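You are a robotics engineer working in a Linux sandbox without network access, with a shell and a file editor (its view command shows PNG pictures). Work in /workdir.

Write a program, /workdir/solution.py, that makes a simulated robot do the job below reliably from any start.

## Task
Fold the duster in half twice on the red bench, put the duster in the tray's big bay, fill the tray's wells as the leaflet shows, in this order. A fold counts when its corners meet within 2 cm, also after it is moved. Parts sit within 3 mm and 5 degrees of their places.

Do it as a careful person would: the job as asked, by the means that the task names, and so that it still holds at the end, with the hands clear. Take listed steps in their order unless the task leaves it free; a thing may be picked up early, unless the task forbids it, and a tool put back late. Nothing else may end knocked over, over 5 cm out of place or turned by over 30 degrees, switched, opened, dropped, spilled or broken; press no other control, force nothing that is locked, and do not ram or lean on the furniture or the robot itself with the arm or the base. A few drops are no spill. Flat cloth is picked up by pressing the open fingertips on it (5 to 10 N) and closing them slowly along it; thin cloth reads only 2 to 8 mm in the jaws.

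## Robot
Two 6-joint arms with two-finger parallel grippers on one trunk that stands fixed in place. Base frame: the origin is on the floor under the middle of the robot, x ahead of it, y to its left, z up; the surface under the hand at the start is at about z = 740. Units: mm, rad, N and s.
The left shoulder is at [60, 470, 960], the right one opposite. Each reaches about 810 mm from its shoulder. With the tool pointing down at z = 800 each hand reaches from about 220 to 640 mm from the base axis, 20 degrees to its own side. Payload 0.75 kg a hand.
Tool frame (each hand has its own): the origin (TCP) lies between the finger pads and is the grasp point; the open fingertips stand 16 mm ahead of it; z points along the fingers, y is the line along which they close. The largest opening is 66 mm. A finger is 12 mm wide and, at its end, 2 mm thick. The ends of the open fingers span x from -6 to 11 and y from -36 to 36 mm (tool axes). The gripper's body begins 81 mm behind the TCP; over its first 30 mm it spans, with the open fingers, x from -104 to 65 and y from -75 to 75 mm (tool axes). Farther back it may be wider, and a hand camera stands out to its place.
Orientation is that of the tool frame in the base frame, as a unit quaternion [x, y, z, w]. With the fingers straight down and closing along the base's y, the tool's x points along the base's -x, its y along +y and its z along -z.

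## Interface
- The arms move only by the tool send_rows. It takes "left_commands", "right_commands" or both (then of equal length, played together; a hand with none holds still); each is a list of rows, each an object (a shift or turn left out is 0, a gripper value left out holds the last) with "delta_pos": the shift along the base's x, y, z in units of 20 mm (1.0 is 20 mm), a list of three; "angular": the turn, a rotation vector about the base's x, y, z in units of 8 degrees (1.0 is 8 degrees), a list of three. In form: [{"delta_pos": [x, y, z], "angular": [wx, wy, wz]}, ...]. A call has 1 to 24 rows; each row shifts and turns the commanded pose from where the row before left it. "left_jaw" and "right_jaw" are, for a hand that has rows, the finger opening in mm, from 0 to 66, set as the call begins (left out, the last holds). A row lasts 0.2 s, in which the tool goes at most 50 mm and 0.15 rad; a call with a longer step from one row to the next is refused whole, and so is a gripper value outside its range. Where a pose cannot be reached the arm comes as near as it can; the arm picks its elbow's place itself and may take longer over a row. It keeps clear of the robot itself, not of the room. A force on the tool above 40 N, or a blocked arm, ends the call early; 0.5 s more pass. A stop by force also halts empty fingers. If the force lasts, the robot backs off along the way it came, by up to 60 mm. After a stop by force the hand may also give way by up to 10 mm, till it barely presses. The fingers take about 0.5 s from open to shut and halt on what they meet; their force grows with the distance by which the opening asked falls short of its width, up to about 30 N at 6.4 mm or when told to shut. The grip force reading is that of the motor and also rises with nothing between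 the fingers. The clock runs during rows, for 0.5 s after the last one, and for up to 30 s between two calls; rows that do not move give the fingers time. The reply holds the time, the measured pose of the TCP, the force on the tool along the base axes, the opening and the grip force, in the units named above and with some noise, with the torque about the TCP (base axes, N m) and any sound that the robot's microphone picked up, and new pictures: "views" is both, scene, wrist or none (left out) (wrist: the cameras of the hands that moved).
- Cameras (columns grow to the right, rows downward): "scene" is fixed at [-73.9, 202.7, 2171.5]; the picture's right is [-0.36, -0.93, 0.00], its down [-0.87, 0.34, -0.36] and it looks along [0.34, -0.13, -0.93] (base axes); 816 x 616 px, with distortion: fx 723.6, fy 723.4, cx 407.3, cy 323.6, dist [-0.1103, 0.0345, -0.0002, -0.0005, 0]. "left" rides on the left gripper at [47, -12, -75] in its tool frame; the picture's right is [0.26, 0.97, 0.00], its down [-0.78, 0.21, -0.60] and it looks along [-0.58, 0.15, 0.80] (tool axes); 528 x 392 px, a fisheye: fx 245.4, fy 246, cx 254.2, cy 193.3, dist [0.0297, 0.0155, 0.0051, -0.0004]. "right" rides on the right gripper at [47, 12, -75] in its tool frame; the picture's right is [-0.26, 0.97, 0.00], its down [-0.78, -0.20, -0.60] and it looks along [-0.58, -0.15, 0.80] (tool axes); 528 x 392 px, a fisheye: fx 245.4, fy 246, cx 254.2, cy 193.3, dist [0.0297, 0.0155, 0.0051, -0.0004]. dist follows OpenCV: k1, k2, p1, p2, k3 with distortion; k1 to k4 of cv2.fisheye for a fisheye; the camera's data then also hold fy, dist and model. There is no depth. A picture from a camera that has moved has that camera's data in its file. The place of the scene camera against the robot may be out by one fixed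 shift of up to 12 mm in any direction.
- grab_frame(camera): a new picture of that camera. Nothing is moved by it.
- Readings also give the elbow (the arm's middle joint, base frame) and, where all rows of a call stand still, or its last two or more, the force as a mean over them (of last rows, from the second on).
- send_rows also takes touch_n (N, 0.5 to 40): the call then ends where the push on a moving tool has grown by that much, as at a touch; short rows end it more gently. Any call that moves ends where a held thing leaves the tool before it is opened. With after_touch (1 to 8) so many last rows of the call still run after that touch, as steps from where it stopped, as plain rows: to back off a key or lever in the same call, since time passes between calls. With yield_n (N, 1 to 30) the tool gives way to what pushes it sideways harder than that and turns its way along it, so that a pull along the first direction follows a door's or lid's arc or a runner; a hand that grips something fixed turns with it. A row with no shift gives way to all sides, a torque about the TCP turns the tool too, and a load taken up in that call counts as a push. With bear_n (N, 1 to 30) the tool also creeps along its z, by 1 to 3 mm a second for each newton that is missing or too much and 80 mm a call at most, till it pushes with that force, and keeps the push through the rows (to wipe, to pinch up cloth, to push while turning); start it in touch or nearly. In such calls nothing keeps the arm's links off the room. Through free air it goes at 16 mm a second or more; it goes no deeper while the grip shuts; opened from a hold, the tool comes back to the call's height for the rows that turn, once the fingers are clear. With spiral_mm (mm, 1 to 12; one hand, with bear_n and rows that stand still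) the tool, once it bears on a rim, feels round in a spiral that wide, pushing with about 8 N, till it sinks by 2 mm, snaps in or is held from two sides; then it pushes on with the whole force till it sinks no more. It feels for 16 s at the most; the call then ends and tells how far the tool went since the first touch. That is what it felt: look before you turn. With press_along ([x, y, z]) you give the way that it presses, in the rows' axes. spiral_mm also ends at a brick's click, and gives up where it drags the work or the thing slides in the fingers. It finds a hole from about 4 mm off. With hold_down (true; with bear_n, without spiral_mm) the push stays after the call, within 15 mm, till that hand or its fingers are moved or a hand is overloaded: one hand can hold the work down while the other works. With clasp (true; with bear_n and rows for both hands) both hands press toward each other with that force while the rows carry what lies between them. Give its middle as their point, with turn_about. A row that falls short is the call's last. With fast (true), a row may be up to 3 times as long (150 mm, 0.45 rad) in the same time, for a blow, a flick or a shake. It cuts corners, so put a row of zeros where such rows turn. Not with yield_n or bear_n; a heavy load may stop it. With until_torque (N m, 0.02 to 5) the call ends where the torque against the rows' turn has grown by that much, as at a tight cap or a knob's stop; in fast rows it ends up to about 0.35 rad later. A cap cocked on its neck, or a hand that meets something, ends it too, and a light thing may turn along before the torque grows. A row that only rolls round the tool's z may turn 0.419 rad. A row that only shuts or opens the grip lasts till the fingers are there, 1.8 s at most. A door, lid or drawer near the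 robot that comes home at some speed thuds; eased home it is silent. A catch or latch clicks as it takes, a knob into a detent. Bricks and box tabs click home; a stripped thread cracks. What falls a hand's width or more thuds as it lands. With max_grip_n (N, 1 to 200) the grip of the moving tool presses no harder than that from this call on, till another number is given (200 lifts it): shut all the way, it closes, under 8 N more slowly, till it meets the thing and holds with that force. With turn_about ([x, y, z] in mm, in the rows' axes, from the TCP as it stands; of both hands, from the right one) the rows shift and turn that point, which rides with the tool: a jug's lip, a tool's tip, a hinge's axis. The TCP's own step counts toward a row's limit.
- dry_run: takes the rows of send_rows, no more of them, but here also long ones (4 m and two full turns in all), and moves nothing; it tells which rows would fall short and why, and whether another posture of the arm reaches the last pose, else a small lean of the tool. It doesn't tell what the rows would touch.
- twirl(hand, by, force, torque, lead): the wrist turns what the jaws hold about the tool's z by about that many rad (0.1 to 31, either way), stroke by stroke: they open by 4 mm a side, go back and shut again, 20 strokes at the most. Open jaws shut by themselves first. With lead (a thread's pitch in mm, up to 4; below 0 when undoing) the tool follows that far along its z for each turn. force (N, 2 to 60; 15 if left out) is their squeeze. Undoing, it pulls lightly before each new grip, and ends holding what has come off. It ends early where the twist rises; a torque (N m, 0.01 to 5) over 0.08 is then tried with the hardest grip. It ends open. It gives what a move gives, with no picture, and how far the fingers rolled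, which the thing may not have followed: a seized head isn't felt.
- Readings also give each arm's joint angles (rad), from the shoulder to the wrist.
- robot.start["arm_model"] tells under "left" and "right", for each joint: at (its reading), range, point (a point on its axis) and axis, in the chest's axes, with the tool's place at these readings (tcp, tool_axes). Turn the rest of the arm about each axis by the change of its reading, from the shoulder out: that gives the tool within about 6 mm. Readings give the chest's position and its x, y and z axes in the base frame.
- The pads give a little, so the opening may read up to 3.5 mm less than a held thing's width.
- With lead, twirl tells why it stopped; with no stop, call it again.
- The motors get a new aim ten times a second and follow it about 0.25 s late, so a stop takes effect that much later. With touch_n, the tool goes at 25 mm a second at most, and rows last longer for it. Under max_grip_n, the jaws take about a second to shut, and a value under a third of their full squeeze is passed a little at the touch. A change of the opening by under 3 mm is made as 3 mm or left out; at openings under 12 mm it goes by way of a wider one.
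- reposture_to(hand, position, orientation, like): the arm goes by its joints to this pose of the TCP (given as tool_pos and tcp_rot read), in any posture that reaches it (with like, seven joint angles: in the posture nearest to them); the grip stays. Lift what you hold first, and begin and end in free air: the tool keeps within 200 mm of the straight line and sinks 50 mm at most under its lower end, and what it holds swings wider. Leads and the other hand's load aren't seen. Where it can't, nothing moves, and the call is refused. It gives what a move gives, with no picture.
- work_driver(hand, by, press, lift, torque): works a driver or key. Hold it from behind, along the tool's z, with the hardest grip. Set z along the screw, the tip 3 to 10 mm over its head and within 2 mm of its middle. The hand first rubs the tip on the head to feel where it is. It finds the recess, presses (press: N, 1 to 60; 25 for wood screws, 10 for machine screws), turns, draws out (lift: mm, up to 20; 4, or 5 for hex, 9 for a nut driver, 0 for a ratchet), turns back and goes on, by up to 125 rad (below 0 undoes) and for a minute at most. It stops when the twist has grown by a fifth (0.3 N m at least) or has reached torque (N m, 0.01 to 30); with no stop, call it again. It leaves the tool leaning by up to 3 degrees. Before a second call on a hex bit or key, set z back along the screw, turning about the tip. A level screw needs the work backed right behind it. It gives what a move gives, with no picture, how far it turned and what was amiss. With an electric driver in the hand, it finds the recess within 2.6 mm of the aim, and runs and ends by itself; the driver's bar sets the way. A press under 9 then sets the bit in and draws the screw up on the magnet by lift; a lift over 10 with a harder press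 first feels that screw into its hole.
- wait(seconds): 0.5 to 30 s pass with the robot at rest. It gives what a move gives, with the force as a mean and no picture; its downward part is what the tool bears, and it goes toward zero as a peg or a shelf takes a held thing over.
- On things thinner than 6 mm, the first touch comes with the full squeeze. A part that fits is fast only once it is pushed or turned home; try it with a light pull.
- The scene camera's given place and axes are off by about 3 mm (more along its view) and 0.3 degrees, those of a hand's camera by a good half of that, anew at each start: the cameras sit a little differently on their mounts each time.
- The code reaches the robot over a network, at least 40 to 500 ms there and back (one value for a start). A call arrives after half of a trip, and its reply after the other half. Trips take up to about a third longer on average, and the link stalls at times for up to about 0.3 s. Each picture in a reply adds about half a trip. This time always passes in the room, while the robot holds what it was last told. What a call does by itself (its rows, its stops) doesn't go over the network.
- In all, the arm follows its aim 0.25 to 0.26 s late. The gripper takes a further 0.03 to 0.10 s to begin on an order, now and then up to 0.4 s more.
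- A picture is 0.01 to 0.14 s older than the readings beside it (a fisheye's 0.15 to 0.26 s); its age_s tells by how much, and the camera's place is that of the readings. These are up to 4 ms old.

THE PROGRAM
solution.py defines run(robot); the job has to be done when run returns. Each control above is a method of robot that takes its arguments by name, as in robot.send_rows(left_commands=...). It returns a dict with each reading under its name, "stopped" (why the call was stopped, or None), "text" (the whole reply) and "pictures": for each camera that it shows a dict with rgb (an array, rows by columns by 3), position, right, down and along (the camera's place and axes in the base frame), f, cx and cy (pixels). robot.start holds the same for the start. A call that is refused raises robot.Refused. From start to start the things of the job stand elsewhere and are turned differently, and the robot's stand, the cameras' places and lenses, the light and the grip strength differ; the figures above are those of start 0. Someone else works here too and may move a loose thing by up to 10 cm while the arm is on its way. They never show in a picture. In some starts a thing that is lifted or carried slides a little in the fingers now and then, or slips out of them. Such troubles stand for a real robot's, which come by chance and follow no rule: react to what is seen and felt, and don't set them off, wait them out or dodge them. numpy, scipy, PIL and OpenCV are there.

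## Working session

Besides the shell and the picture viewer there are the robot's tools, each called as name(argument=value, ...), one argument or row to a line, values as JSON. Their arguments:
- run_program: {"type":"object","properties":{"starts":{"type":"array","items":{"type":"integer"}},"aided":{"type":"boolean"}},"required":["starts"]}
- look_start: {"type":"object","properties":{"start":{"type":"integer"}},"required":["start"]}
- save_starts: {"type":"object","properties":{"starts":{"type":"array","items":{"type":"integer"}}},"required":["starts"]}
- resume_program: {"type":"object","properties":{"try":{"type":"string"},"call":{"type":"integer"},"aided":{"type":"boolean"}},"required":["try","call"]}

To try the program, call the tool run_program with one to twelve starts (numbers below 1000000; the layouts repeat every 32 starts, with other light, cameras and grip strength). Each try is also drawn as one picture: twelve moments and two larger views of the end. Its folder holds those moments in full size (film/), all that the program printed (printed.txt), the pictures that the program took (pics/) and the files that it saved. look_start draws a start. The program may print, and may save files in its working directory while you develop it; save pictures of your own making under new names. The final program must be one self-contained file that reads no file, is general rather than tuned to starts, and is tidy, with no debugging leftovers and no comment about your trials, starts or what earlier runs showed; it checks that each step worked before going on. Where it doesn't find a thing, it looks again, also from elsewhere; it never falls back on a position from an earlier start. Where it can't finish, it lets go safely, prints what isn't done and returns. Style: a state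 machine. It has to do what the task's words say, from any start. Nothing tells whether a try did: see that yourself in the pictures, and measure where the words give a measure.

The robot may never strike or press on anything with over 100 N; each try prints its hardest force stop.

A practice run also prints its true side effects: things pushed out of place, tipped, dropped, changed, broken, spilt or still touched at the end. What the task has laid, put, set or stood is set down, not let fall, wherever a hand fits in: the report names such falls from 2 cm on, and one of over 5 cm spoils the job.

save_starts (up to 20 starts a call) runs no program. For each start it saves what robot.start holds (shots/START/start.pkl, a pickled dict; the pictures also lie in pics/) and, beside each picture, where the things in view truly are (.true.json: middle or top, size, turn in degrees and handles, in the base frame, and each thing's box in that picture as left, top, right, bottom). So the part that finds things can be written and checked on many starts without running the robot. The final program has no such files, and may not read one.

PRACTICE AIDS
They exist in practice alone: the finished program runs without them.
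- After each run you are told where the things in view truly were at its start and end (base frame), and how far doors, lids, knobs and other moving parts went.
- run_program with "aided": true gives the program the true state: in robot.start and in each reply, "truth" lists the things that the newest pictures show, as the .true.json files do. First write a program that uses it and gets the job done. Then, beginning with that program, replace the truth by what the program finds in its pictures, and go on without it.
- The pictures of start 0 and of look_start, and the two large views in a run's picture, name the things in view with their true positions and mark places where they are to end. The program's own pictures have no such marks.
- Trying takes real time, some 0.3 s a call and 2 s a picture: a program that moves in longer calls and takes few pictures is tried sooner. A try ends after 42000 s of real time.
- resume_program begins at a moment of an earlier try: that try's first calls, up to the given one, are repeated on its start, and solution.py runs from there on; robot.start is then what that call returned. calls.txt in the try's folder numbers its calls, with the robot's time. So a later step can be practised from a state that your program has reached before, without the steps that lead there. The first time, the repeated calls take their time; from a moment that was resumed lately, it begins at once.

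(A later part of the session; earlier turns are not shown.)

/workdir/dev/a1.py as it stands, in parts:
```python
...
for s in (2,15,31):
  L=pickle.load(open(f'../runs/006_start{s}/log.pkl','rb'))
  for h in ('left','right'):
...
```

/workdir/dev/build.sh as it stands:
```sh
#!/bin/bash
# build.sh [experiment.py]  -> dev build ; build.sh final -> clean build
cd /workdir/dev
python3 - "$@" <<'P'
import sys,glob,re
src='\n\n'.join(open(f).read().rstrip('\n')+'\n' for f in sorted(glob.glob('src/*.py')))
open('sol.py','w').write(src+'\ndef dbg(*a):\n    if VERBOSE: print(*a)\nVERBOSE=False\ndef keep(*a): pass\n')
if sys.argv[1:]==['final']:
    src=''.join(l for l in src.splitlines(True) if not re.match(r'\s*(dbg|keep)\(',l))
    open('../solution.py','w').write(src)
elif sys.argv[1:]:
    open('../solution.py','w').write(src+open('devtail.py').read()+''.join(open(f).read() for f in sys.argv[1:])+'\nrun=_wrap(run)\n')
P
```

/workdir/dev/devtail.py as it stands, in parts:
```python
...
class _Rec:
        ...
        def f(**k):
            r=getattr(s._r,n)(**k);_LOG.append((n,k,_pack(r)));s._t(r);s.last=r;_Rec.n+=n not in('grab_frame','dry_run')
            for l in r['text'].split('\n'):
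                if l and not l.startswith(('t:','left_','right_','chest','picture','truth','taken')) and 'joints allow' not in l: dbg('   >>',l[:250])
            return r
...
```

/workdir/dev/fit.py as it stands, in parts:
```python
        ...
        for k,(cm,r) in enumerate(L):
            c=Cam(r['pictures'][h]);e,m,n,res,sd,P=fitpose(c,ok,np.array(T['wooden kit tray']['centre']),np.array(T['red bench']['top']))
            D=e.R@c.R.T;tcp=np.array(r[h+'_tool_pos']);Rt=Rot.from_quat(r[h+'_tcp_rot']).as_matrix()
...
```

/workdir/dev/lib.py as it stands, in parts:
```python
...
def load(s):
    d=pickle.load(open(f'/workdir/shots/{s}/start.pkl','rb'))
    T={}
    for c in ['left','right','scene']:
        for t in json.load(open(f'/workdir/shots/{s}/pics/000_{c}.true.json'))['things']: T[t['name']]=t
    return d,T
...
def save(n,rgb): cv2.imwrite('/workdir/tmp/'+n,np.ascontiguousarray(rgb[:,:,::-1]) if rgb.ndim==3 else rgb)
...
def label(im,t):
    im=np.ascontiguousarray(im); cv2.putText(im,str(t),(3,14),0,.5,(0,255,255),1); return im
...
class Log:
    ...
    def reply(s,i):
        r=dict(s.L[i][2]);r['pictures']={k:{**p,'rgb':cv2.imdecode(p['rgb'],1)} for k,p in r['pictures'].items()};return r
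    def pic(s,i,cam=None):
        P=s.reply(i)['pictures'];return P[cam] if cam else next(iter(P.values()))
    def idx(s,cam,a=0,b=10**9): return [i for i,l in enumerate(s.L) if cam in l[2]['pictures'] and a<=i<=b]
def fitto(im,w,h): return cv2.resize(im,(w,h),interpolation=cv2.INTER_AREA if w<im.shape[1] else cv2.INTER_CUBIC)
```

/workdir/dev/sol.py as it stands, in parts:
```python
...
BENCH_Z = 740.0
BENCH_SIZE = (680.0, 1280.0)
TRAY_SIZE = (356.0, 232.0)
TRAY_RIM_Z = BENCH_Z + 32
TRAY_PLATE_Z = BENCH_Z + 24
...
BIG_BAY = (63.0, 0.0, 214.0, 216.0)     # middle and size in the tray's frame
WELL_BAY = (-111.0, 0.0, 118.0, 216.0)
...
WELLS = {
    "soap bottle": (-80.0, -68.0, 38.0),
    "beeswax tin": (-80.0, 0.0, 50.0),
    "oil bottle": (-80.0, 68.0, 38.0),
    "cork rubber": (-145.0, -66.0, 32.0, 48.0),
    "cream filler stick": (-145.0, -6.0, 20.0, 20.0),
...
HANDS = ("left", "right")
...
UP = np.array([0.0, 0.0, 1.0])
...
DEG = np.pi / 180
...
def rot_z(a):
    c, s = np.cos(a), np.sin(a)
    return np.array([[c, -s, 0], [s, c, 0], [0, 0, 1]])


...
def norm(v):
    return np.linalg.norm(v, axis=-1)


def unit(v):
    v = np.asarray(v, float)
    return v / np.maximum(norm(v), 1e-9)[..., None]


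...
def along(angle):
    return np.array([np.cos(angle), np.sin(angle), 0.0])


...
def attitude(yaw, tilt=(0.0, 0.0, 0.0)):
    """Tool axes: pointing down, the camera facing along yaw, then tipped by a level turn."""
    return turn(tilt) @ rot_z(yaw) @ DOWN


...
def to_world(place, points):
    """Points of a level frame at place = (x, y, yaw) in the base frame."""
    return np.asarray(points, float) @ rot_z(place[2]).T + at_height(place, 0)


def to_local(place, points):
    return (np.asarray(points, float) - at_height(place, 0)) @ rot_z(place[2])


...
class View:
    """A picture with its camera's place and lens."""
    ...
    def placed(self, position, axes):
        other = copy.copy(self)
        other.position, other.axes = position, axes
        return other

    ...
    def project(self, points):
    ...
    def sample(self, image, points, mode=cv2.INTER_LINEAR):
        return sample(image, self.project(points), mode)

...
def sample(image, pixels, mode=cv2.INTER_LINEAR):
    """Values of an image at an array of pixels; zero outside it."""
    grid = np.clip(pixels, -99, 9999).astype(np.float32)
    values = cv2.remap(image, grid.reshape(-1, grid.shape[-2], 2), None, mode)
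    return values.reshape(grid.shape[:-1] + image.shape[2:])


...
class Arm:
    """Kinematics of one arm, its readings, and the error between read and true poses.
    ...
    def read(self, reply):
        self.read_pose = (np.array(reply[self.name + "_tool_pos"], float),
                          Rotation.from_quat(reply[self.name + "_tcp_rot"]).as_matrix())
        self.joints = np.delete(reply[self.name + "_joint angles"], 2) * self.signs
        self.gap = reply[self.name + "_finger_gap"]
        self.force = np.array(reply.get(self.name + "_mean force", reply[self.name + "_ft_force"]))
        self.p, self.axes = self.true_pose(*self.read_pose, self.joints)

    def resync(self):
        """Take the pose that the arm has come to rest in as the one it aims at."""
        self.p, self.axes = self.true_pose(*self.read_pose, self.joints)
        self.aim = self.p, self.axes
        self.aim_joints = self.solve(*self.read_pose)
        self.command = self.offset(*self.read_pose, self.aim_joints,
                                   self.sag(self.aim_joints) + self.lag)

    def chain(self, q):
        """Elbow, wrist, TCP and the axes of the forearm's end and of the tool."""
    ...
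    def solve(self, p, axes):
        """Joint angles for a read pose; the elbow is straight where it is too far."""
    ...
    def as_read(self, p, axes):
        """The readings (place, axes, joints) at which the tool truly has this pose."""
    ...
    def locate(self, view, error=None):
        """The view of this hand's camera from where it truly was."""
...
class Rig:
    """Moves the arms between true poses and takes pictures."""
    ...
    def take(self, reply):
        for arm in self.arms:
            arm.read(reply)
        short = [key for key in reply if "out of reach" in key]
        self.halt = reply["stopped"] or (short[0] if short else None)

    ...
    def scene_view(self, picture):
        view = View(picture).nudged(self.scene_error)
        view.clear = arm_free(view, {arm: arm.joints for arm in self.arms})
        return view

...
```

View /workdir/tmp/a.png

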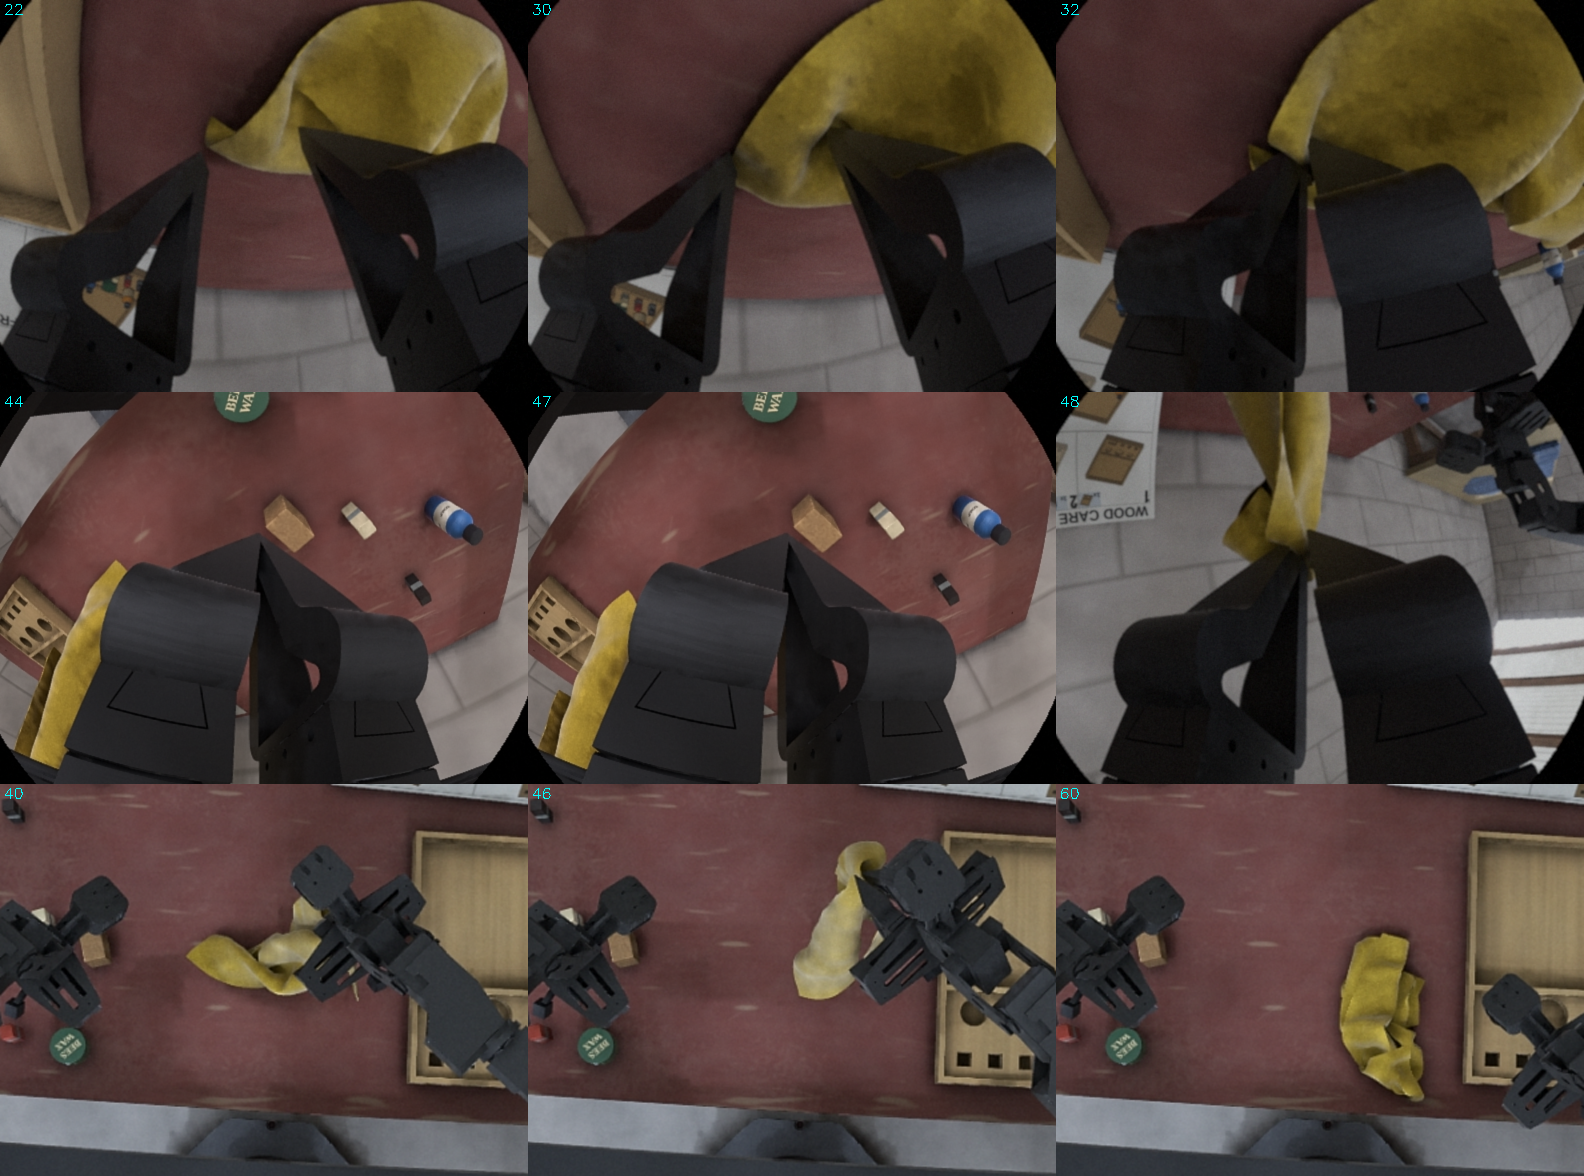

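```bash
cd /workdir/dev; cat > fing.py <<'E'
from lib import *
import sol
from sol import *
G=Log(7);st=G.reply(0)
D=[]
for h in HANDS:
    a=Arm(h,st)
    for i in G.idx(h,4,17):
        v=View(G.pic(i)).placed(*a.mount);gap=G.L[i-(1 if h=='left' else 2)][2][h+'_finger_gap']
        im=cv2.blur(v.rgb,(3,3)).astype(int);m=((im.max(2)<85)&(im[...,0]-im[...,2]<8)).astype(np.uint8)
        m=ndimage.binary_fill_holes(cv2.morphologyEx(m,cv2.MORPH_CLOSE,np.ones((3,3)))).astype(np.uint8)
        D.append((v,gap,m))
X=np.stack(np.meshgrid(np.arange(-40,45,1.),np.arange(-10,60,1.),np.arange(-84,24,1.),indexing='ij'),-1)
for sg in (1,-1):
    occ=np.ones(X.shape[:3],bool)
    for v,gap,m in D:
        P=(X+[0,gap/2,0])*[1,sg,1];occ&=v.sample(1-m,P,cv2.INTER_NEAREST)==0
    lab,n=ndimage.label(occ);occ=lab==np.argmax(np.bincount(lab.ravel())[1:])+1
    print(sg)
    for k in list(range(4,96,8))+[96,98,100,101,102,103]:
        p=X[:,:,k][occ[:,:,k]]
        if len(p): print(X[0,0,k,2],p.min(0)[:2],p.max(0)[:2],cv2.approxPolyDP(cv2.convexHull(p[:,:2].astype(np.int32)),1.5,True).reshape(-1,2).tolist())
for s in (0,10,16,24):
    d,T=load(s)
    for h in HANDS: a=Arm(h,d);print(s,h,a.mount[0],a.mount[1][:,2],[d['pictures'][h][k] for k in('f','cx','cy')])
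E
python3 fing.py
```

```text
1
-80.0 [-40. -10.] [44. 59.] [[44, 59], [-40, 59], [-40, -10], [44, -10]]
-72.0 [-40. -10.] [44. 59.] [[44, 59], [-28, 59], [-40, 53], [-40, -10], [-1, -10], [43, 6]]
-64.0 [-40.   4.] [44. 59.] [[44, 59], [-40, 55], [-40, 17], [-15, 7], [28, 4], [44, 26]]
-56.0 [-40.   3.] [44. 59.] [[44, 59], [-40, 55], [-40, 25], [-21, 6], [30, 3], [44, 36]]
-48.0 [-40.   0.] [44. 59.] [[44, 59], [-40, 55], [-40, 17], [-23, 6], [6, 0], [27, 4], [44, 49]]
-40.0 [-40.   2.] [24. 55.] [[24, 4], [19, 30], [3, 39], [-40, 55], [-40, 18], [-23, 7], [-6, 2]]
-32.0 [-40.   3.] [22. 54.] [[22, 3], [14, 32], [11, 36], [-20, 50], [-40, 54], [-40, 19], [-16, 5]]
-24.0 [-40.   2.] [20. 59.] [[20, 2], [6, 39], [-13, 50], [-40, 59], [-39, 19], [-17, 6]]
-16.0 [-40.   2.] [17. 59.] [[17, 2], [16, 9], [3, 39], [-2, 45], [-28, 58], [-40, 59], [-40, 23], [-13, 5]]
-8.0 [-40.   2.] [15. 59.] [[15, 2], [-7, 48], [-26, 59], [-40, 59], [-40, 23], [-29, 16]]
0.0 [-40.   1.] [12. 59.] [[12, 1], [-12, 51], [-24, 59], [-40, 59], [-40, 28]]
8.0 [-40.   1.] [ 9. 59.] [[9, 1], [-14, 50], [-22, 59], [-40, 59], [-40, 32], [-34, 24]]
12.0 [-40.   3.] [ 5. 59.] [[5, 3], [-22, 58], [-40, 59], [-38, 25]]
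14.0 [-40.   4.] [ 4. 59.] [[4, 4], [-21, 56], [-24, 59], [-40, 59], [-40, 27]]
16.0 [-40.   4.] [ 3. 59.] [[3, 4], [-21, 55], [-25, 59], [-40, 59], [-40, 27]]
17.0 [-40.   6.] [ 1. 59.] [[1, 6], [-22, 56], [-25, 59], [-40, 59], [-40, 28]]
18.0 [-40.   7.] [ 0. 59.] [[0, 7], [-24, 58], [-40, 59], [-40, 28]]
19.0 [-40.   8.] [-2. 59.] [[-2, 8], [-22, 55], [-25, 59], [-40, 59], [-40, 28]]
-1
-80.0 [-40. -10.] [44. 59.] [[44, 59], [-40, 59], [-40, -10], [44, -10]]
-72.0 [-40. -10.] [44. 59.] [[44, 59], [-40, 59], [-40, -10], [22, -10], [44, -2]]
-64.0 [-40.   4.] [44. 59.] [[44, 59], [-40, 59], [-40, 14], [-17, 8], [8, 5], [37, 5], [44, 26]]
-56.0 [-40.   3.] [44. 59.] [[44, 59], [-40, 59], [-40, 19], [-24, 7], [31, 3], [44, 34]]
-48.0 [-40.   3.] [44. 59.] [[44, 59], [-34, 59], [-40, 52], [-40, 16], [-22, 7], [26, 3], [44, 42]]
-40.0 [-40.   3.] [44. 59.] [[44, 59], [-40, 52], [-40, 19], [-16, 5], [24, 3], [44, 52]]
-32.0 [-40.   3.] [21. 51.] [[21, 4], [12, 33], [-8, 42], [-40, 51], [-40, 21], [-16, 5]]
-24.0 [-40.   2.] [18. 52.] [[18, 4], [16, 16], [7, 36], [-17, 47], [-40, 52], [-40, 23], [-14, 5], [12, 2]]
-16.0 [-40.   2.] [16. 56.] [[16, 3], [15, 11], [4, 36], [0, 40], [-15, 48], [-40, 56], [-40, 24], [-10, 4]]
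-8.0 [-40.   2.] [14. 59.] [[14, 2], [12, 11], [-2, 40], [-11, 47], [-40, 59], [-40, 25], [-9, 4]]
0.0 [-40.   2.] [11. 59.] [[11, 2], [10, 8], [-8, 43], [-23, 54], [-40, 59], [-40, 27], [-4, 3]]
8.0 [-40.   2.] [ 9. 59.] [[9, 2], [-14, 47], [-28, 57], [-40, 59], [-40, 28], [-5, 4]]
12.0 [-40.   3.] [ 7. 59.] [[7, 3], [-17, 48], [-32, 59], [-40, 59], [-40, 29], [-9, 7]]
14.0 [-40.   3.] [ 6. 59.] [[6, 3], [-20, 51], [-32, 59], [-40, 59], [-40, 29], [-3, 4]]
16.0 [-40.   4.] [ 5. 59.] [[5, 4], [-20, 50], [-31, 59], [-40, 59], [-40, 29], [-4, 5]]
17.0 [-40.   4.] [ 4. 59.] [[4, 4], [-23, 53], [-32, 59], [-40, 59], [-40, 30], [-4, 5]]
18.0 [-40.   5.] [ 3. 59.] [[3, 5], [-22, 51], [-32, 59], [-40, 59], [-40, 29], [-5, 6]]
19.0 [-40.   6.] [ 2. 59.] [[2, 6], [-23, 52], [-32, 59], [-40, 59], [-40, 30], [-5, 6]]
0 left [ 47.78 -11.89 -74.92] [-0.58  0.15  0.8 ] [245.4, 254.2, 193.3]
0 right [ 46.01  11.89 -75.98] [-0.58 -0.15  0.8 ] [245.4, 254.2, 193.3]
10 left [ 47.89 -11.92 -74.96] [-0.58  0.15  0.8 ] [245.4, 254.2, 193.3]
10 right [ 46.23  12.19 -75.64] [-0.58 -0.15  0.8 ] [245.4, 254.2, 193.3]
16 left [ 47.35 -12.   -75.03] [-0.58  0.15  0.8 ] [245.4, 254.2, 193.3]
16 right [ 46.38  12.28 -75.98] [-0.58 -0.15  0.8 ] [245.4, 254.2, 193.3]
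24 left [ 47.83 -12.04 -74.91] [-0.58  0.15  0.8 ] [245.4, 254.2, 193.3]
24 right [ 46.53  11.98 -75.87] [-0.58 -0.15  0.8 ] [245.4, 254.2, 193.3]
```

```bash
cd /workdir/dev; cat > src/25_mask.py <<'E'
# ---------------------------------------------------------------- what the robot hides

# Two convex pieces of a finger in tool axes, y counted outward from its pad.
FINGER = (
    np.array([(6, 0, 17), (-7, 0, 17), (6, 5, 17), (-7, 5, 17),
              (32, 1, -58), (-22, 1, -58), (16, 24, -25), (-14, 24, -25)], float),
    np.array([(19, 12, -20), (12, 32, -20), (-12, 32, -20), (15, 40, -32), (-14, 40, -32),
              (24, 38, -75), (-24, 38, -75), (36, 0, -75), (-24, 0, -75)], float),
)
BALL = unit([v for v in itertools.product((-1, 0, 1), repeat=3) if any(v)])


def box_corners(*spans):
    return np.array(list(itertools.product(*spans)), float)


GRIPPER = (box_corners((-35, 65), (-78, 78), (-200, -70)),
           box_corners((-135, 0), (-35, 35), (-190, -80)),
           np.r_[box_corners((-25, 36), (-72, 72), (-75, -20)),
                 box_corners((-8, 8), (-38, 38), (17,))])


def paint_hull(mask, view, corners, value=0):
    pixels = view.project(corners)
    if view.fisheye:
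        if ((corners - view.position) @ view.axes[:, 2]).min() < -20:
            return
        pixels = view.project((corners[:, None] + corners[None]).reshape(-1, 3) / 2)
    cv2.fillConvexPoly(mask, cv2.convexHull(np.clip(pixels, -9999, 9999).astype(np.int32)), value)


def finger_free(view, gap):
    """The pixels of a hand's camera (placed in tool axes) that show the room."""
    rows, columns = np.indices(view.clear.shape)
    mask = (np.hypot(columns - view.centre[0], rows - view.centre[1]) < 1.07 * view.focal[0])
    mask = mask.astype(np.uint8)
    for piece, side in itertools.product(FINGER, (1, -1)):
        paint_hull(mask, view, (piece + [0, gap / 2, 0]) * [1, side, 1])
    mask[-28:] = 0
    return cv2.erode(mask, disc(6), borderValue=0)


def arm_free(view, postures):
    """The clear pixels of a view that arms at these joint angles leave uncovered."""
    mask = view.clear.copy()
    for arm, q in postures.items():
        elbow, wrist, tcp, _, axes = arm.chain(q)
        for a, b, radius in ((arm.shoulder - 100 * UP, arm.shoulder, 85),
                             (arm.shoulder, elbow, 75), (elbow, elbow, 105), (elbow, wrist, 58)):
            paint_hull(mask, view, np.r_[a + BALL * radius, b + BALL * radius])
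        for piece in GRIPPER:
            paint_hull(mask, view, tcp + piece @ axes.T)
    return mask


def disc(radius):
    return cv2.getStructuringElement(cv2.MORPH_ELLIPSE, (2 * int(radius) + 1,) * 2)
E
cat > src/30_world.py <<'E'
# ---------------------------------------------------------------- colours and edges

def hues(rgb):
    """Log red-to-green and green-to-blue ratios, which shade leaves nearly unchanged."""
    level = np.log(np.asarray(rgb, np.float32) + 2)
    return level[..., 0] - level[..., 1], level[..., 1] - level[..., 2]


def is_bench(rgb):
    red, yellow = hues(rgb)
    return (red > 0.27) & (red < 0.62) & (abs(yellow - 0.03) < 0.17)


def is_wood(rgb):
    red, yellow = hues(rgb)
    return (red > 0.05) & (red < 0.3) & (yellow > 0.18) & (yellow < 0.58)


def balanced(view):
    """The picture in the colours of a standard light, taken from the bench's paint."""
    rgb = view.rgb.astype(np.float32)
    small = cv2.blur(rgb, (3, 3))[::4, ::4]
    paint = small[is_bench(small) & (view.clear[::4, ::4] > 0) & (small[..., 0] > 45)]
    if len(paint) < 150:
        return rgb
    gain = np.array([100, 65, 63.5]) / np.median(paint, axis=0)
    level = gain.mean()
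    return rgb * (np.clip(gain / level, 0.9, 1.1) * np.clip(level, 0.7, 1.45)).astype(np.float32)


def line_edge(a, b, normal, count, trim):
    """Samples of a straight edge: point, direction, and normal toward the brighter side."""
    a, b = np.asarray(a, float), np.asarray(b, float)
    way = unit(b - a)
    points = np.linspace(a + way * trim, b - way * trim, count)
    return np.stack([points, np.tile(way, (count, 1)), np.tile(normal, (count, 1))], 1)


def rectangle_edges(x, y, length, width, z, count, trim, outward=1):
    corners = np.array([(1, -1, 0), (1, 1, 0), (-1, 1, 0), (-1, -1, 0)]) * [length / 2, width / 2, 0]
    return np.concatenate([
        line_edge(corners[i] + [x, y, z], corners[(i + 1) % 4] + [x, y, z],
                  along(i * np.pi / 2) * outward, count, trim) for i in range(4)])


def circle_edges(x, y, diameter, z, count):
    normals = np.array([along(a) for a in np.arange(count) * 2 * np.pi / count])
    return np.stack([normals * diameter / 2 + [x, y, z], np.cross(UP, normals), normals], 1)


BENCH_EDGES = rectangle_edges(0, 0, *BENCH_SIZE, BENCH_Z, 70, 10, outward=-1)
TRAY_OUTER_EDGES = rectangle_edges(0, 0, *TRAY_SIZE, TRAY_RIM_Z, 20, 8, outward=-1)
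TRAY_INNER_EDGES = np.concatenate(
    [circle_edges(*well, TRAY_PLATE_Z, 24) if len(well) == 3
     else rectangle_edges(*well, TRAY_PLATE_Z, 5, 3) for well in WELLS.values()]
    + [rectangle_edges(*bay, TRAY_RIM_Z, 14, 8) for bay in (BIG_BAY, WELL_BAY)])


def snap(view, image, edges, reach, least):
    """Find, within reach pixels of each edge sample, where the image rises along its normal.

    Returns which samples were found, and their pixels and image normals.
    """
    start = view.project(edges[:, 0])
    way = unit(view.project(edges[:, 0] + edges[:, 1]) - start)
    normal = np.c_[way[:, 1], -way[:, 0]]
    normal *= np.sign((normal * (view.project(edges[:, 0] + edges[:, 2]) - start)).sum(1))[:, None]
    steps = np.arange(-reach - 1.5, reach + 1.6, 0.5)
    line = start[:, None] + normal[:, None] * steps[:, None]
    profile = sum(sample(image, line + k * way[:, None], cv2.INTER_CUBIC) for k in (-1.2, 0, 1.2)) / 3
    clear = sample(view.clear, line, cv2.INTER_NEAREST)[:, 2:-2]
    rise, steps = profile[:, 4:] - profile[:, :-4], steps[2:-2]
    best = np.argmax((rise * clear * np.exp(-0.5 * (steps / reach) ** 2))[:, 1:-1], 1) + 1
    each = np.arange(len(best))
    before, peak, after = rise[each, best - 1], rise[each, best], rise[each, best + 1]
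    shift = steps[best] + 0.25 * np.clip(
        (before - after) / np.minimum(before - 2 * peak + after, -1e-6), -2, 2)
    found = (clear[each, best] > 0) & (clear[:, len(steps) // 2] > 0) & (peak > least)
    return found, (start + normal * shift[:, None])[found], normal[found]


def improve(blocks, x, mean, spread, scale, steps=1):
    """Robust Gauss-Newton steps. Each block is (indices of x, residuals of these values)."""
    x = np.array(x, float)
    for _ in range(steps):
        matrix, vector = np.diag(1 / spread ** 2), (x - mean) / spread ** 2
        for indices, residuals in blocks:
            now = residuals(x[indices])
            slopes = np.array([(residuals(x[indices] + step) - now) / step.sum()
                               for step in np.diag(spread[indices] * 1e-3)])
            weighted = slopes / (1 + (now / scale) ** 2)
            matrix[np.ix_(indices, indices)] += weighted @ slopes.T
            vector[indices] += weighted @ now
        x -= np.linalg.solve(matrix, vector)
    return x


# ---------------------------------------------------------------- bench, tray and calibration

class Grid:
    """A level raster over the bench; rows run along x and columns along y."""

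    def __init__(self, xs, ys, step):
        self.origin, self.step = np.array([xs[0], ys[0]], float), step
        self.xy = np.stack(np.meshgrid(np.arange(*xs, step), np.arange(*ys, step), indexing="ij"), -1)

    def points(self, z):
        return np.dstack([self.xy, np.full(self.xy.shape[:2], z)])

    def cell(self, points):
        """(column, row) of points, as pixels of an image on this grid."""
        return ((np.asarray(points)[..., :2] - self.origin) / self.step)[..., ::-1]

    def place(self, cells):
        return self.origin + np.asarray(cells, float)[..., ::-1] * self.step


def match_shape(grid, evidence, shape, radius, yaws):
    """The best score and place (x, y, yaw) of a weight pattern shape(local points)."""
    patch = Grid((-radius, radius + 1), (-radius, radius + 1), grid.step).points(0)
    best = -np.inf, None
    for yaw in yaws:
        weights = shape(patch @ rot_z(yaw)).astype(np.float32)
        scores = cv2.filter2D(evidence.astype(np.float32), -1, weights / abs(weights).sum(),
                              borderType=cv2.BORDER_CONSTANT)
        _, score, _, cell = cv2.minMaxLoc(scores)
        if score > best[0]:
            best = score, np.array([*grid.place(cell), yaw])
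    return best


def outside_by(points, x, y, *size):
    """How far points lie outside a circle or a rectangle; negative inside."""
    if len(size) == 1:
        return norm(points[..., :2] - [x, y]) - size[0] / 2
    return (abs(points[..., :2] - [x, y]) - np.array(size) / 2).max(-1)


def colour_evidence(views, points, test):
    """Between 1 where all views show the colour at these points and -1 where none does."""
    seen = [view.sees(points) for view in views]
    votes = sum((2.0 * test(view.sample(cv2.blur(balanced(view), (3, 3)), points)) - 1) * sees
                for view, sees in zip(views, seen))
    return votes / np.maximum(np.sum(seen, axis=0), 1)


def find_bench(views):
    def shape(p):
        out = outside_by(p, 0, 0, *BENCH_SIZE)
        return np.where(out < 0, 0.1 + 0.9 * (out > -60), -1.0 * (out < 60))

    grid = Grid((0, 1300), (-1100, 1100), 10)
    evidence = colour_evidence(views, grid.points(BENCH_Z), is_bench)
    score, place = match_shape(grid, evidence, shape, 800, np.arange(-30, 31, 1.5) * DEG)
    return place if score > 0.25 else None


def find_tray(views):
    def shape(p):
        out = outside_by(p, 0, 0, *TRAY_SIZE)
        return np.where(out < 0, 0.3 + 0.7 * (out > -24), -1.0 * (out < 24))

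    def well_brightness(place):
        wells = to_world(place, [(x, y, TRAY_PLATE_Z) for x, y, *_ in WELLS.values()])
        seen = [view.sample(balanced(view)[..., 0], wells)[view.sees(wells)] for view in views]
        return np.mean(np.r_[np.concatenate(seen), 100])

    grid = Grid((150, 1100), (-900, 900), 4)
    evidence = colour_evidence(views, grid.points(TRAY_PLATE_Z - 6), is_wood)
    score, place = match_shape(grid, evidence, shape, 244, np.arange(-90, 90, 2) * DEG)
    if score < 0.45:
        return None
    return min(place, place + [0, 0, np.pi], key=well_brightness)


def edge_images(view):
    """Images in which the bench's paint, the tray's wood and plain light stand out."""
    rgb = cv2.GaussianBlur(balanced(view), (0, 0), 0.7)
    light = rgb ** 2.2 / 550
    return light[..., 0] - light[..., 1], light[..., 1] - 0.39 * light[..., 0], light.mean(2)


def landmark_residuals(view, images, bench, tray, reach):
    """Match the bench's and tray's edges; gives residuals(view, bench, tray) in pixels."""
    def behind(edges, place):
        return ((to_local(place, view.position) - edges[:, 0]) * edges[:, 2]).sum(1) > 3

    def match(edges, place, image, least):
        world = edges @ rot_z(place[2]).T
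        world[:, 0, :2] += place[:2]
        found, pixels, normals = snap(view, image, world, reach, least)
        return edges[found, 0], pixels, normals

    outline = TRAY_OUTER_EDGES.copy()
    outline[~behind(outline, tray), 0, 2] = BENCH_Z
    groups = [match(BENCH_EDGES[behind(BENCH_EDGES, bench)], bench, images[0], 3),
              match(outline if reach > 4 else outline[behind(outline, tray)], tray, images[1], 4)]
    if reach <= 6:
        groups.append(match(TRAY_INNER_EDGES, tray, images[2], 6))
    on_bench, on_tray = groups[0][0], np.concatenate([g[0] for g in groups[1:]])
    pixels, normals = (np.concatenate([g[k] for g in groups]) for k in (1, 2))

    def residuals(view, bench, tray):
        points = np.r_[to_world(bench, on_bench), to_world(tray, on_tray)]
        return ((view.project(points) - pixels) * normals).sum(1)
    return residuals


ARM_SPREAD = np.r_[[1.0, 1.0, 1.0, 3.0, 2.0, 3.0], [3.0] * 3, [0.3] * 3, [2.0] * 3, [0.2] * 3]


def calibrate(rig, scene, hand_views, bench, tray):
    """Fit both arms' errors, the scene camera and the two places to all pictures at once.

    Returns the bench's and tray's places and each picture's typical miss in pixels.
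    """
    x = np.r_[bench, tray, np.zeros(42)]
    mean = x.copy()
    spread = np.r_[[30, 30, 0.1] * 2, [8.0] * 3, [0.4] * 3, ARM_SPREAD, ARM_SPREAD]
    shots = [(np.r_[:12], scene.nudged, edge_images(scene))]
    for arm, view in hand_views:
        first = 12 + 18 * rig.arms.index(arm)
        shots.append((np.r_[:6, first:first + 18],
                      lambda error, arm=arm, view=view: arm.locate(view, error), edge_images(view)))
    for reach in (36, 30, 22, 14, 9, 6, 4, 3, 2):
        blocks = []
        for indices, placed, images in shots:
            misses = landmark_residuals(placed(x[indices][6:]), images, x[:3], x[3:6],
                                        reach if len(indices) > 12 else min(reach, 10))
            blocks.append((indices, lambda v, misses=misses, placed=placed:
                           misses(placed(v[6:]), v[:3], v[3:6])))
        x = improve(blocks, x, mean, spread / max(1, reach / 6), max(0.5, reach / 5), steps=2)
    rig.scene_error = rig.scene_error + x[6:12]
    for arm, error in zip(rig.arms, (x[12:30], x[30:])):
        arm.error = error
        arm.resync()
    return x[:3], x[3:6], np.array([np.median(np.r_[abs(f(x[i])), 0]) for i, f in blocks])
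E
./build.sh; cat > t1.py <<'E'
from lib import *
import sol,time
from sol import *
class Fake:
    def __init__(s,st): s.start=st
ims=[]
for s in range(32):
    d,T=load(s);g=Rig(Fake(d));v=g.scene_view(d['pictures']['scene']);t=time.time()
    b=find_bench([v]);tr=find_tray([v])
    print(s,None if b is None else b-[*T['red bench']['top'][:2],0],None if tr is None else tr-[*T['wooden kit tray']['centre'][:2],0],round(time.time()-t,1),end=' | ' if s%2==0 else '\n')
    if s in (0,7,13): ims.append(fitto((v.rgb*(.6+.4*v.clear[...,None])+(1-v.clear[...,None])*[0,40,0]).astype(np.uint8),528,392))
G=Log(7);g=Rig(Fake(G.reply(0)))
for i in (4,11,16):
    r=G.reply(i);a=g.left if 'left' in r['pictures'] else g.right;a.read(G.reply(i-(1 if a is g.left else 2)));v=a.view(G.pic(i));ims.append((v.rgb*(.6+.4*v.clear[...,None])+(1-v.clear[...,None])*[0,40,0]).astype(np.uint8))
save('a.png',grid(ims,3))
for s in (2,15,31):
  d,T=load(s);L=pickle.load(open(f'../runs/006_start{s}/log.pkl','rb'))
  for sel in (L[1:11],L[11:21],L):
    g=Rig(Fake(d));v=g.scene_view(d['pictures']['scene']);hv=[]
    b=find_bench([v]);tr=find_tray([v])
    for c,r in sel:
        g.take(r);hv+=[(a,a.view(r['pictures'][a.name])) for a in g.arms]
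    t=time.time();b,tr,m=calibrate(g,v,hv,b,tr)
    print(s,b-[*T['red bench']['top'][:2],0],tr-[*T['wooden kit tray']['centre'][:2],0],g.scene_error,np.percentile(m,[50,90,100]),round(time.time()-t,1))
    for a in g.arms:
        print('    ',a.error[[0,1,2,3,4,5,12,13,14]],[a.as_read(np.array(p),attitude(0))[0]-p for p in ([400,a.side*100,760.],[550,a.side*400,760.])])
E
python3 t1.py
```

```text
0 [ 0.   10.   -0.03] None 0.7 | 1 [ 10.   -10.    -0.03] [18.    1.   -0.03] 0.7
2 [-10.     0.    -0.03] [ 6.   -3.    0.03] 0.7 | 3 [-10.     0.    -0.03] None 0.7
4 [10.    0.   -0.03] [ 4.    5.   -0.03] 0.7 | 5 [-10.   -10.    -0.03] [ 0.   -7.    0.03] 0.7
6 [ 10.   -10.    -0.03] None 0.7 | 7 None None 0.7
8 [  0.   -20.    -0.03] [ 10. -13.   0.] 0.7 | 9 [ 0.   10.   -0.03] [-6.   -1.   -0.03] 0.7
10 [-10.   -10.    -0.03] [  6. -15.   0.] 0.7 | 11 [10.   10.   -0.03] [ 26. -15.   0.] 0.7
12 [10.    0.   -0.03] None 0.6 | 13 [ 30. 490.   0.] [22.   25.   -0.03] 0.7
14 [ 0.   10.    0.03] [ 2.   -3.    0.03] 0.7 | 15 [10.    0.   -0.03] [10. -3.  0.] 0.7
16 [-10.   -10.    -0.03] None 0.6 | 17 [10.   10.   -0.03] [18.  3.  0.] 0.6
18 [10.   30.   -0.03] [ 4. 31.  0.] 0.6 | 19 [  0.   -10.     0.03] [-2.   -3.    0.03] 0.6
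20 [-10.     0.    -0.03] [74.   45.   -1.57] 0.6 | 21 [ 20.   -20.    -0.03] [ 28. -21.   0.] 0.6
22 [-20.    30.    -0.03] [14.  7.  0.] 0.6 | 23 [ 0.    0.   -0.03] None 0.5
24 [-10.    30.    -0.03] [-10.  -7.   0.] 0.5 | 25 [10.    0.    0.03] [ 6.   -1.    0.03] 0.5
26 [-10.    10.    -0.03] [10.  5.  0.] 0.5 | 27 [ 10.   -20.    -0.03] [ 18.   -19.     0.03] 0.7
28 [-10.     0.    -0.03] [  2. -11.   0.] 0.7 | 29 [-10.   -10.    -0.03] None 0.7
30 [10.    0.   -0.03] None 0.7 | 31 [10.    0.    0.03] [ 10.   -15.     0.03] 0.7
2 [-10.98  -3.14   0.  ] [-1.55  6.35  0.01] [  7.53  25.88 -21.11  -1.18   0.2   -0.11] [0.31 0.47 1.22] 2.0
     [-0.57  1.82 -0.98  3.07  1.73  2.51 -1.08 -0.45  1.66] [array([-0.3 ,  4.78,  8.55]), array([3.4 , 7.5 , 9.29])]
     [ 0.82 -0.82  0.11 -1.64 -0.12 -4.06  0.26 -1.35  2.12] [array([ 3.4, -8.8, -1.1]), array([ 0.84, -8.22, -1.4 ])]
2 [-12.41  -0.1    0.  ] [-2.26  8.3   0.01] [  6.94  24.91 -20.82  -1.07   0.25   0.11] [0.23 0.39 1.45] 2.0
     [-0.65  0.12  0.91  2.85  0.41  2.33 -4.47  0.29  0.81] [array([3.07, 2.34, 7.1 ]), array([6.64, 6.6 , 6.43])]
     [ 0.94 -0.19 -0.15 -1.59 -0.06 -4.11  1.38 -0.77  1.91] [array([  4.34, -10.1 ,   0.04]), array([  1.18, -10.32,   0.32])]
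2 [-12.04  -1.5    0.  ] [-1.92  7.36  0.01] [  7.72  25.4  -20.81  -1.12   0.25  -0.02] [0.26 0.83 1.6 ] 8.8
     [-0.71  0.46 -0.31  2.93  1.41  2.36 -3.81 -0.91  3.87] [array([1.74, 5.14, 4.87]), array([4.05, 7.54, 4.51])]
     [ 0.84 -0.48 -0.11 -1.62 -0.01 -4.08  1.06 -0.62  2.14] [array([ 3.71, -9.44, -0.74]), array([ 1.05, -9.01, -0.24])]
15 [-1.24 -5.06 -0.  ] [0.26 4.33 0.  ] [  7.8   11.46 -22.29  -0.98   0.33  -0.11] [0.25 0.45 0.66] 1.8
     [-0.83  0.77 -1.21  1.5  -0.41  2.85  0.63 -0.28  0.17] [array([-3.14, 15.47,  6.45]), array([-7.29, 12.54,  6.97])]
     [ 0.81 -0.12  0.29 -2.28 -0.64  1.18 -0.84  0.18  2.81] [array([-0.54, -5.91,  0.48]), array([-1.28, -5.81, -1.29])]
15 [-8.29 -4.11 -0.  ] [0.07 5.43 0.  ] [  8.64  16.93 -22.16  -1.2    0.44   0.04] [0.22 0.58 0.99] 1.5
     [-0.48 -0.02  1.36  1.04 -2.61  3.02 -1.   -0.05 -1.06] [array([ 0.01, 10.19,  5.36]), array([-0.97, 10.45,  5.03])]
     [ 0.66  0.33  0.23 -2.23 -0.75  1.1  -0.27  1.14  2.66] [array([-0.66, -6.36,  0.86]), array([-0.55, -6.42, -0.31])]
15 [-6.95 -6.41 -0.01] [ 0.96  3.22 -0.  ] [ 10.22  14.92 -22.15  -1.18   0.43  -0.1 ] [0.27 0.86 2.22] 8.6
     [-0.54  0.78 -0.13  1.09 -1.55  3.   -0.59 -2.15  1.92] [array([-1.96, 12.38,  3.99]), array([-4.26, 10.87,  3.87])]
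     [ 0.55  0.3   0.27 -2.25 -0.76  1.11 -0.4   0.68  2.97] [array([-2.01, -4.39,  0.8 ]), array([-1.12, -4.15, -0.68])]
31 [-0.95  0.02  0.01] [1.6  7.4  0.01] [  7.17  21.13 -16.97  -0.55   0.34   0.27] [0.27 0.55 0.91] 1.9
     [ 0.46  0.37 -1.03 -0.01  2.21  2.4  -0.82  0.68  2.15] [array([-4.42,  5.2 ,  5.16]), array([-1.11,  5.19,  7.69])]
     [ 2.16  0.25 -0.59 -4.79 -1.28 -1.82  0.2   1.87  1.05] [array([  2.81, -13.86,   1.04]), array([ -3.09, -11.62,   0.19])]
31 [-4.11  0.6   0.01] [1.3  7.99 0.01] [  7.18  22.8  -17.02  -0.62   0.4    0.36] [0.3  0.65 1.32] 1.9
     [ 0.57  0.31  0.62 -0.32  0.47  2.48 -2.33 -0.05  1.78] [array([-1.79,  1.48,  7.14]), array([3.  , 4.17, 8.78])]
     [ 2.2   0.43 -0.65 -4.73 -1.29 -1.81  0.76  1.87  1.47] [array([  3.63, -14.12,   1.43]), array([ -2.61, -12.18,   0.45])]
31 [-7.88 -1.17  0.01] [1.69 6.77 0.01] [  4.01  26.06 -18.76  -0.85   0.23   0.39] [0.34 0.79 1.05] 8.8
     [ 0.57 -0.1   0.35 -0.42  1.12  2.34 -3.3  -1.36  3.64] [array([-2.15,  2.53,  1.86]), array([2.32, 4.74, 3.76])]
     [ 2.05  0.39 -0.55 -4.77 -1.39 -1.81  0.38  2.07  1.08] [array([  2.67, -12.97,   1.45]), array([ -2.62, -10.7 ,   0.49])]
```

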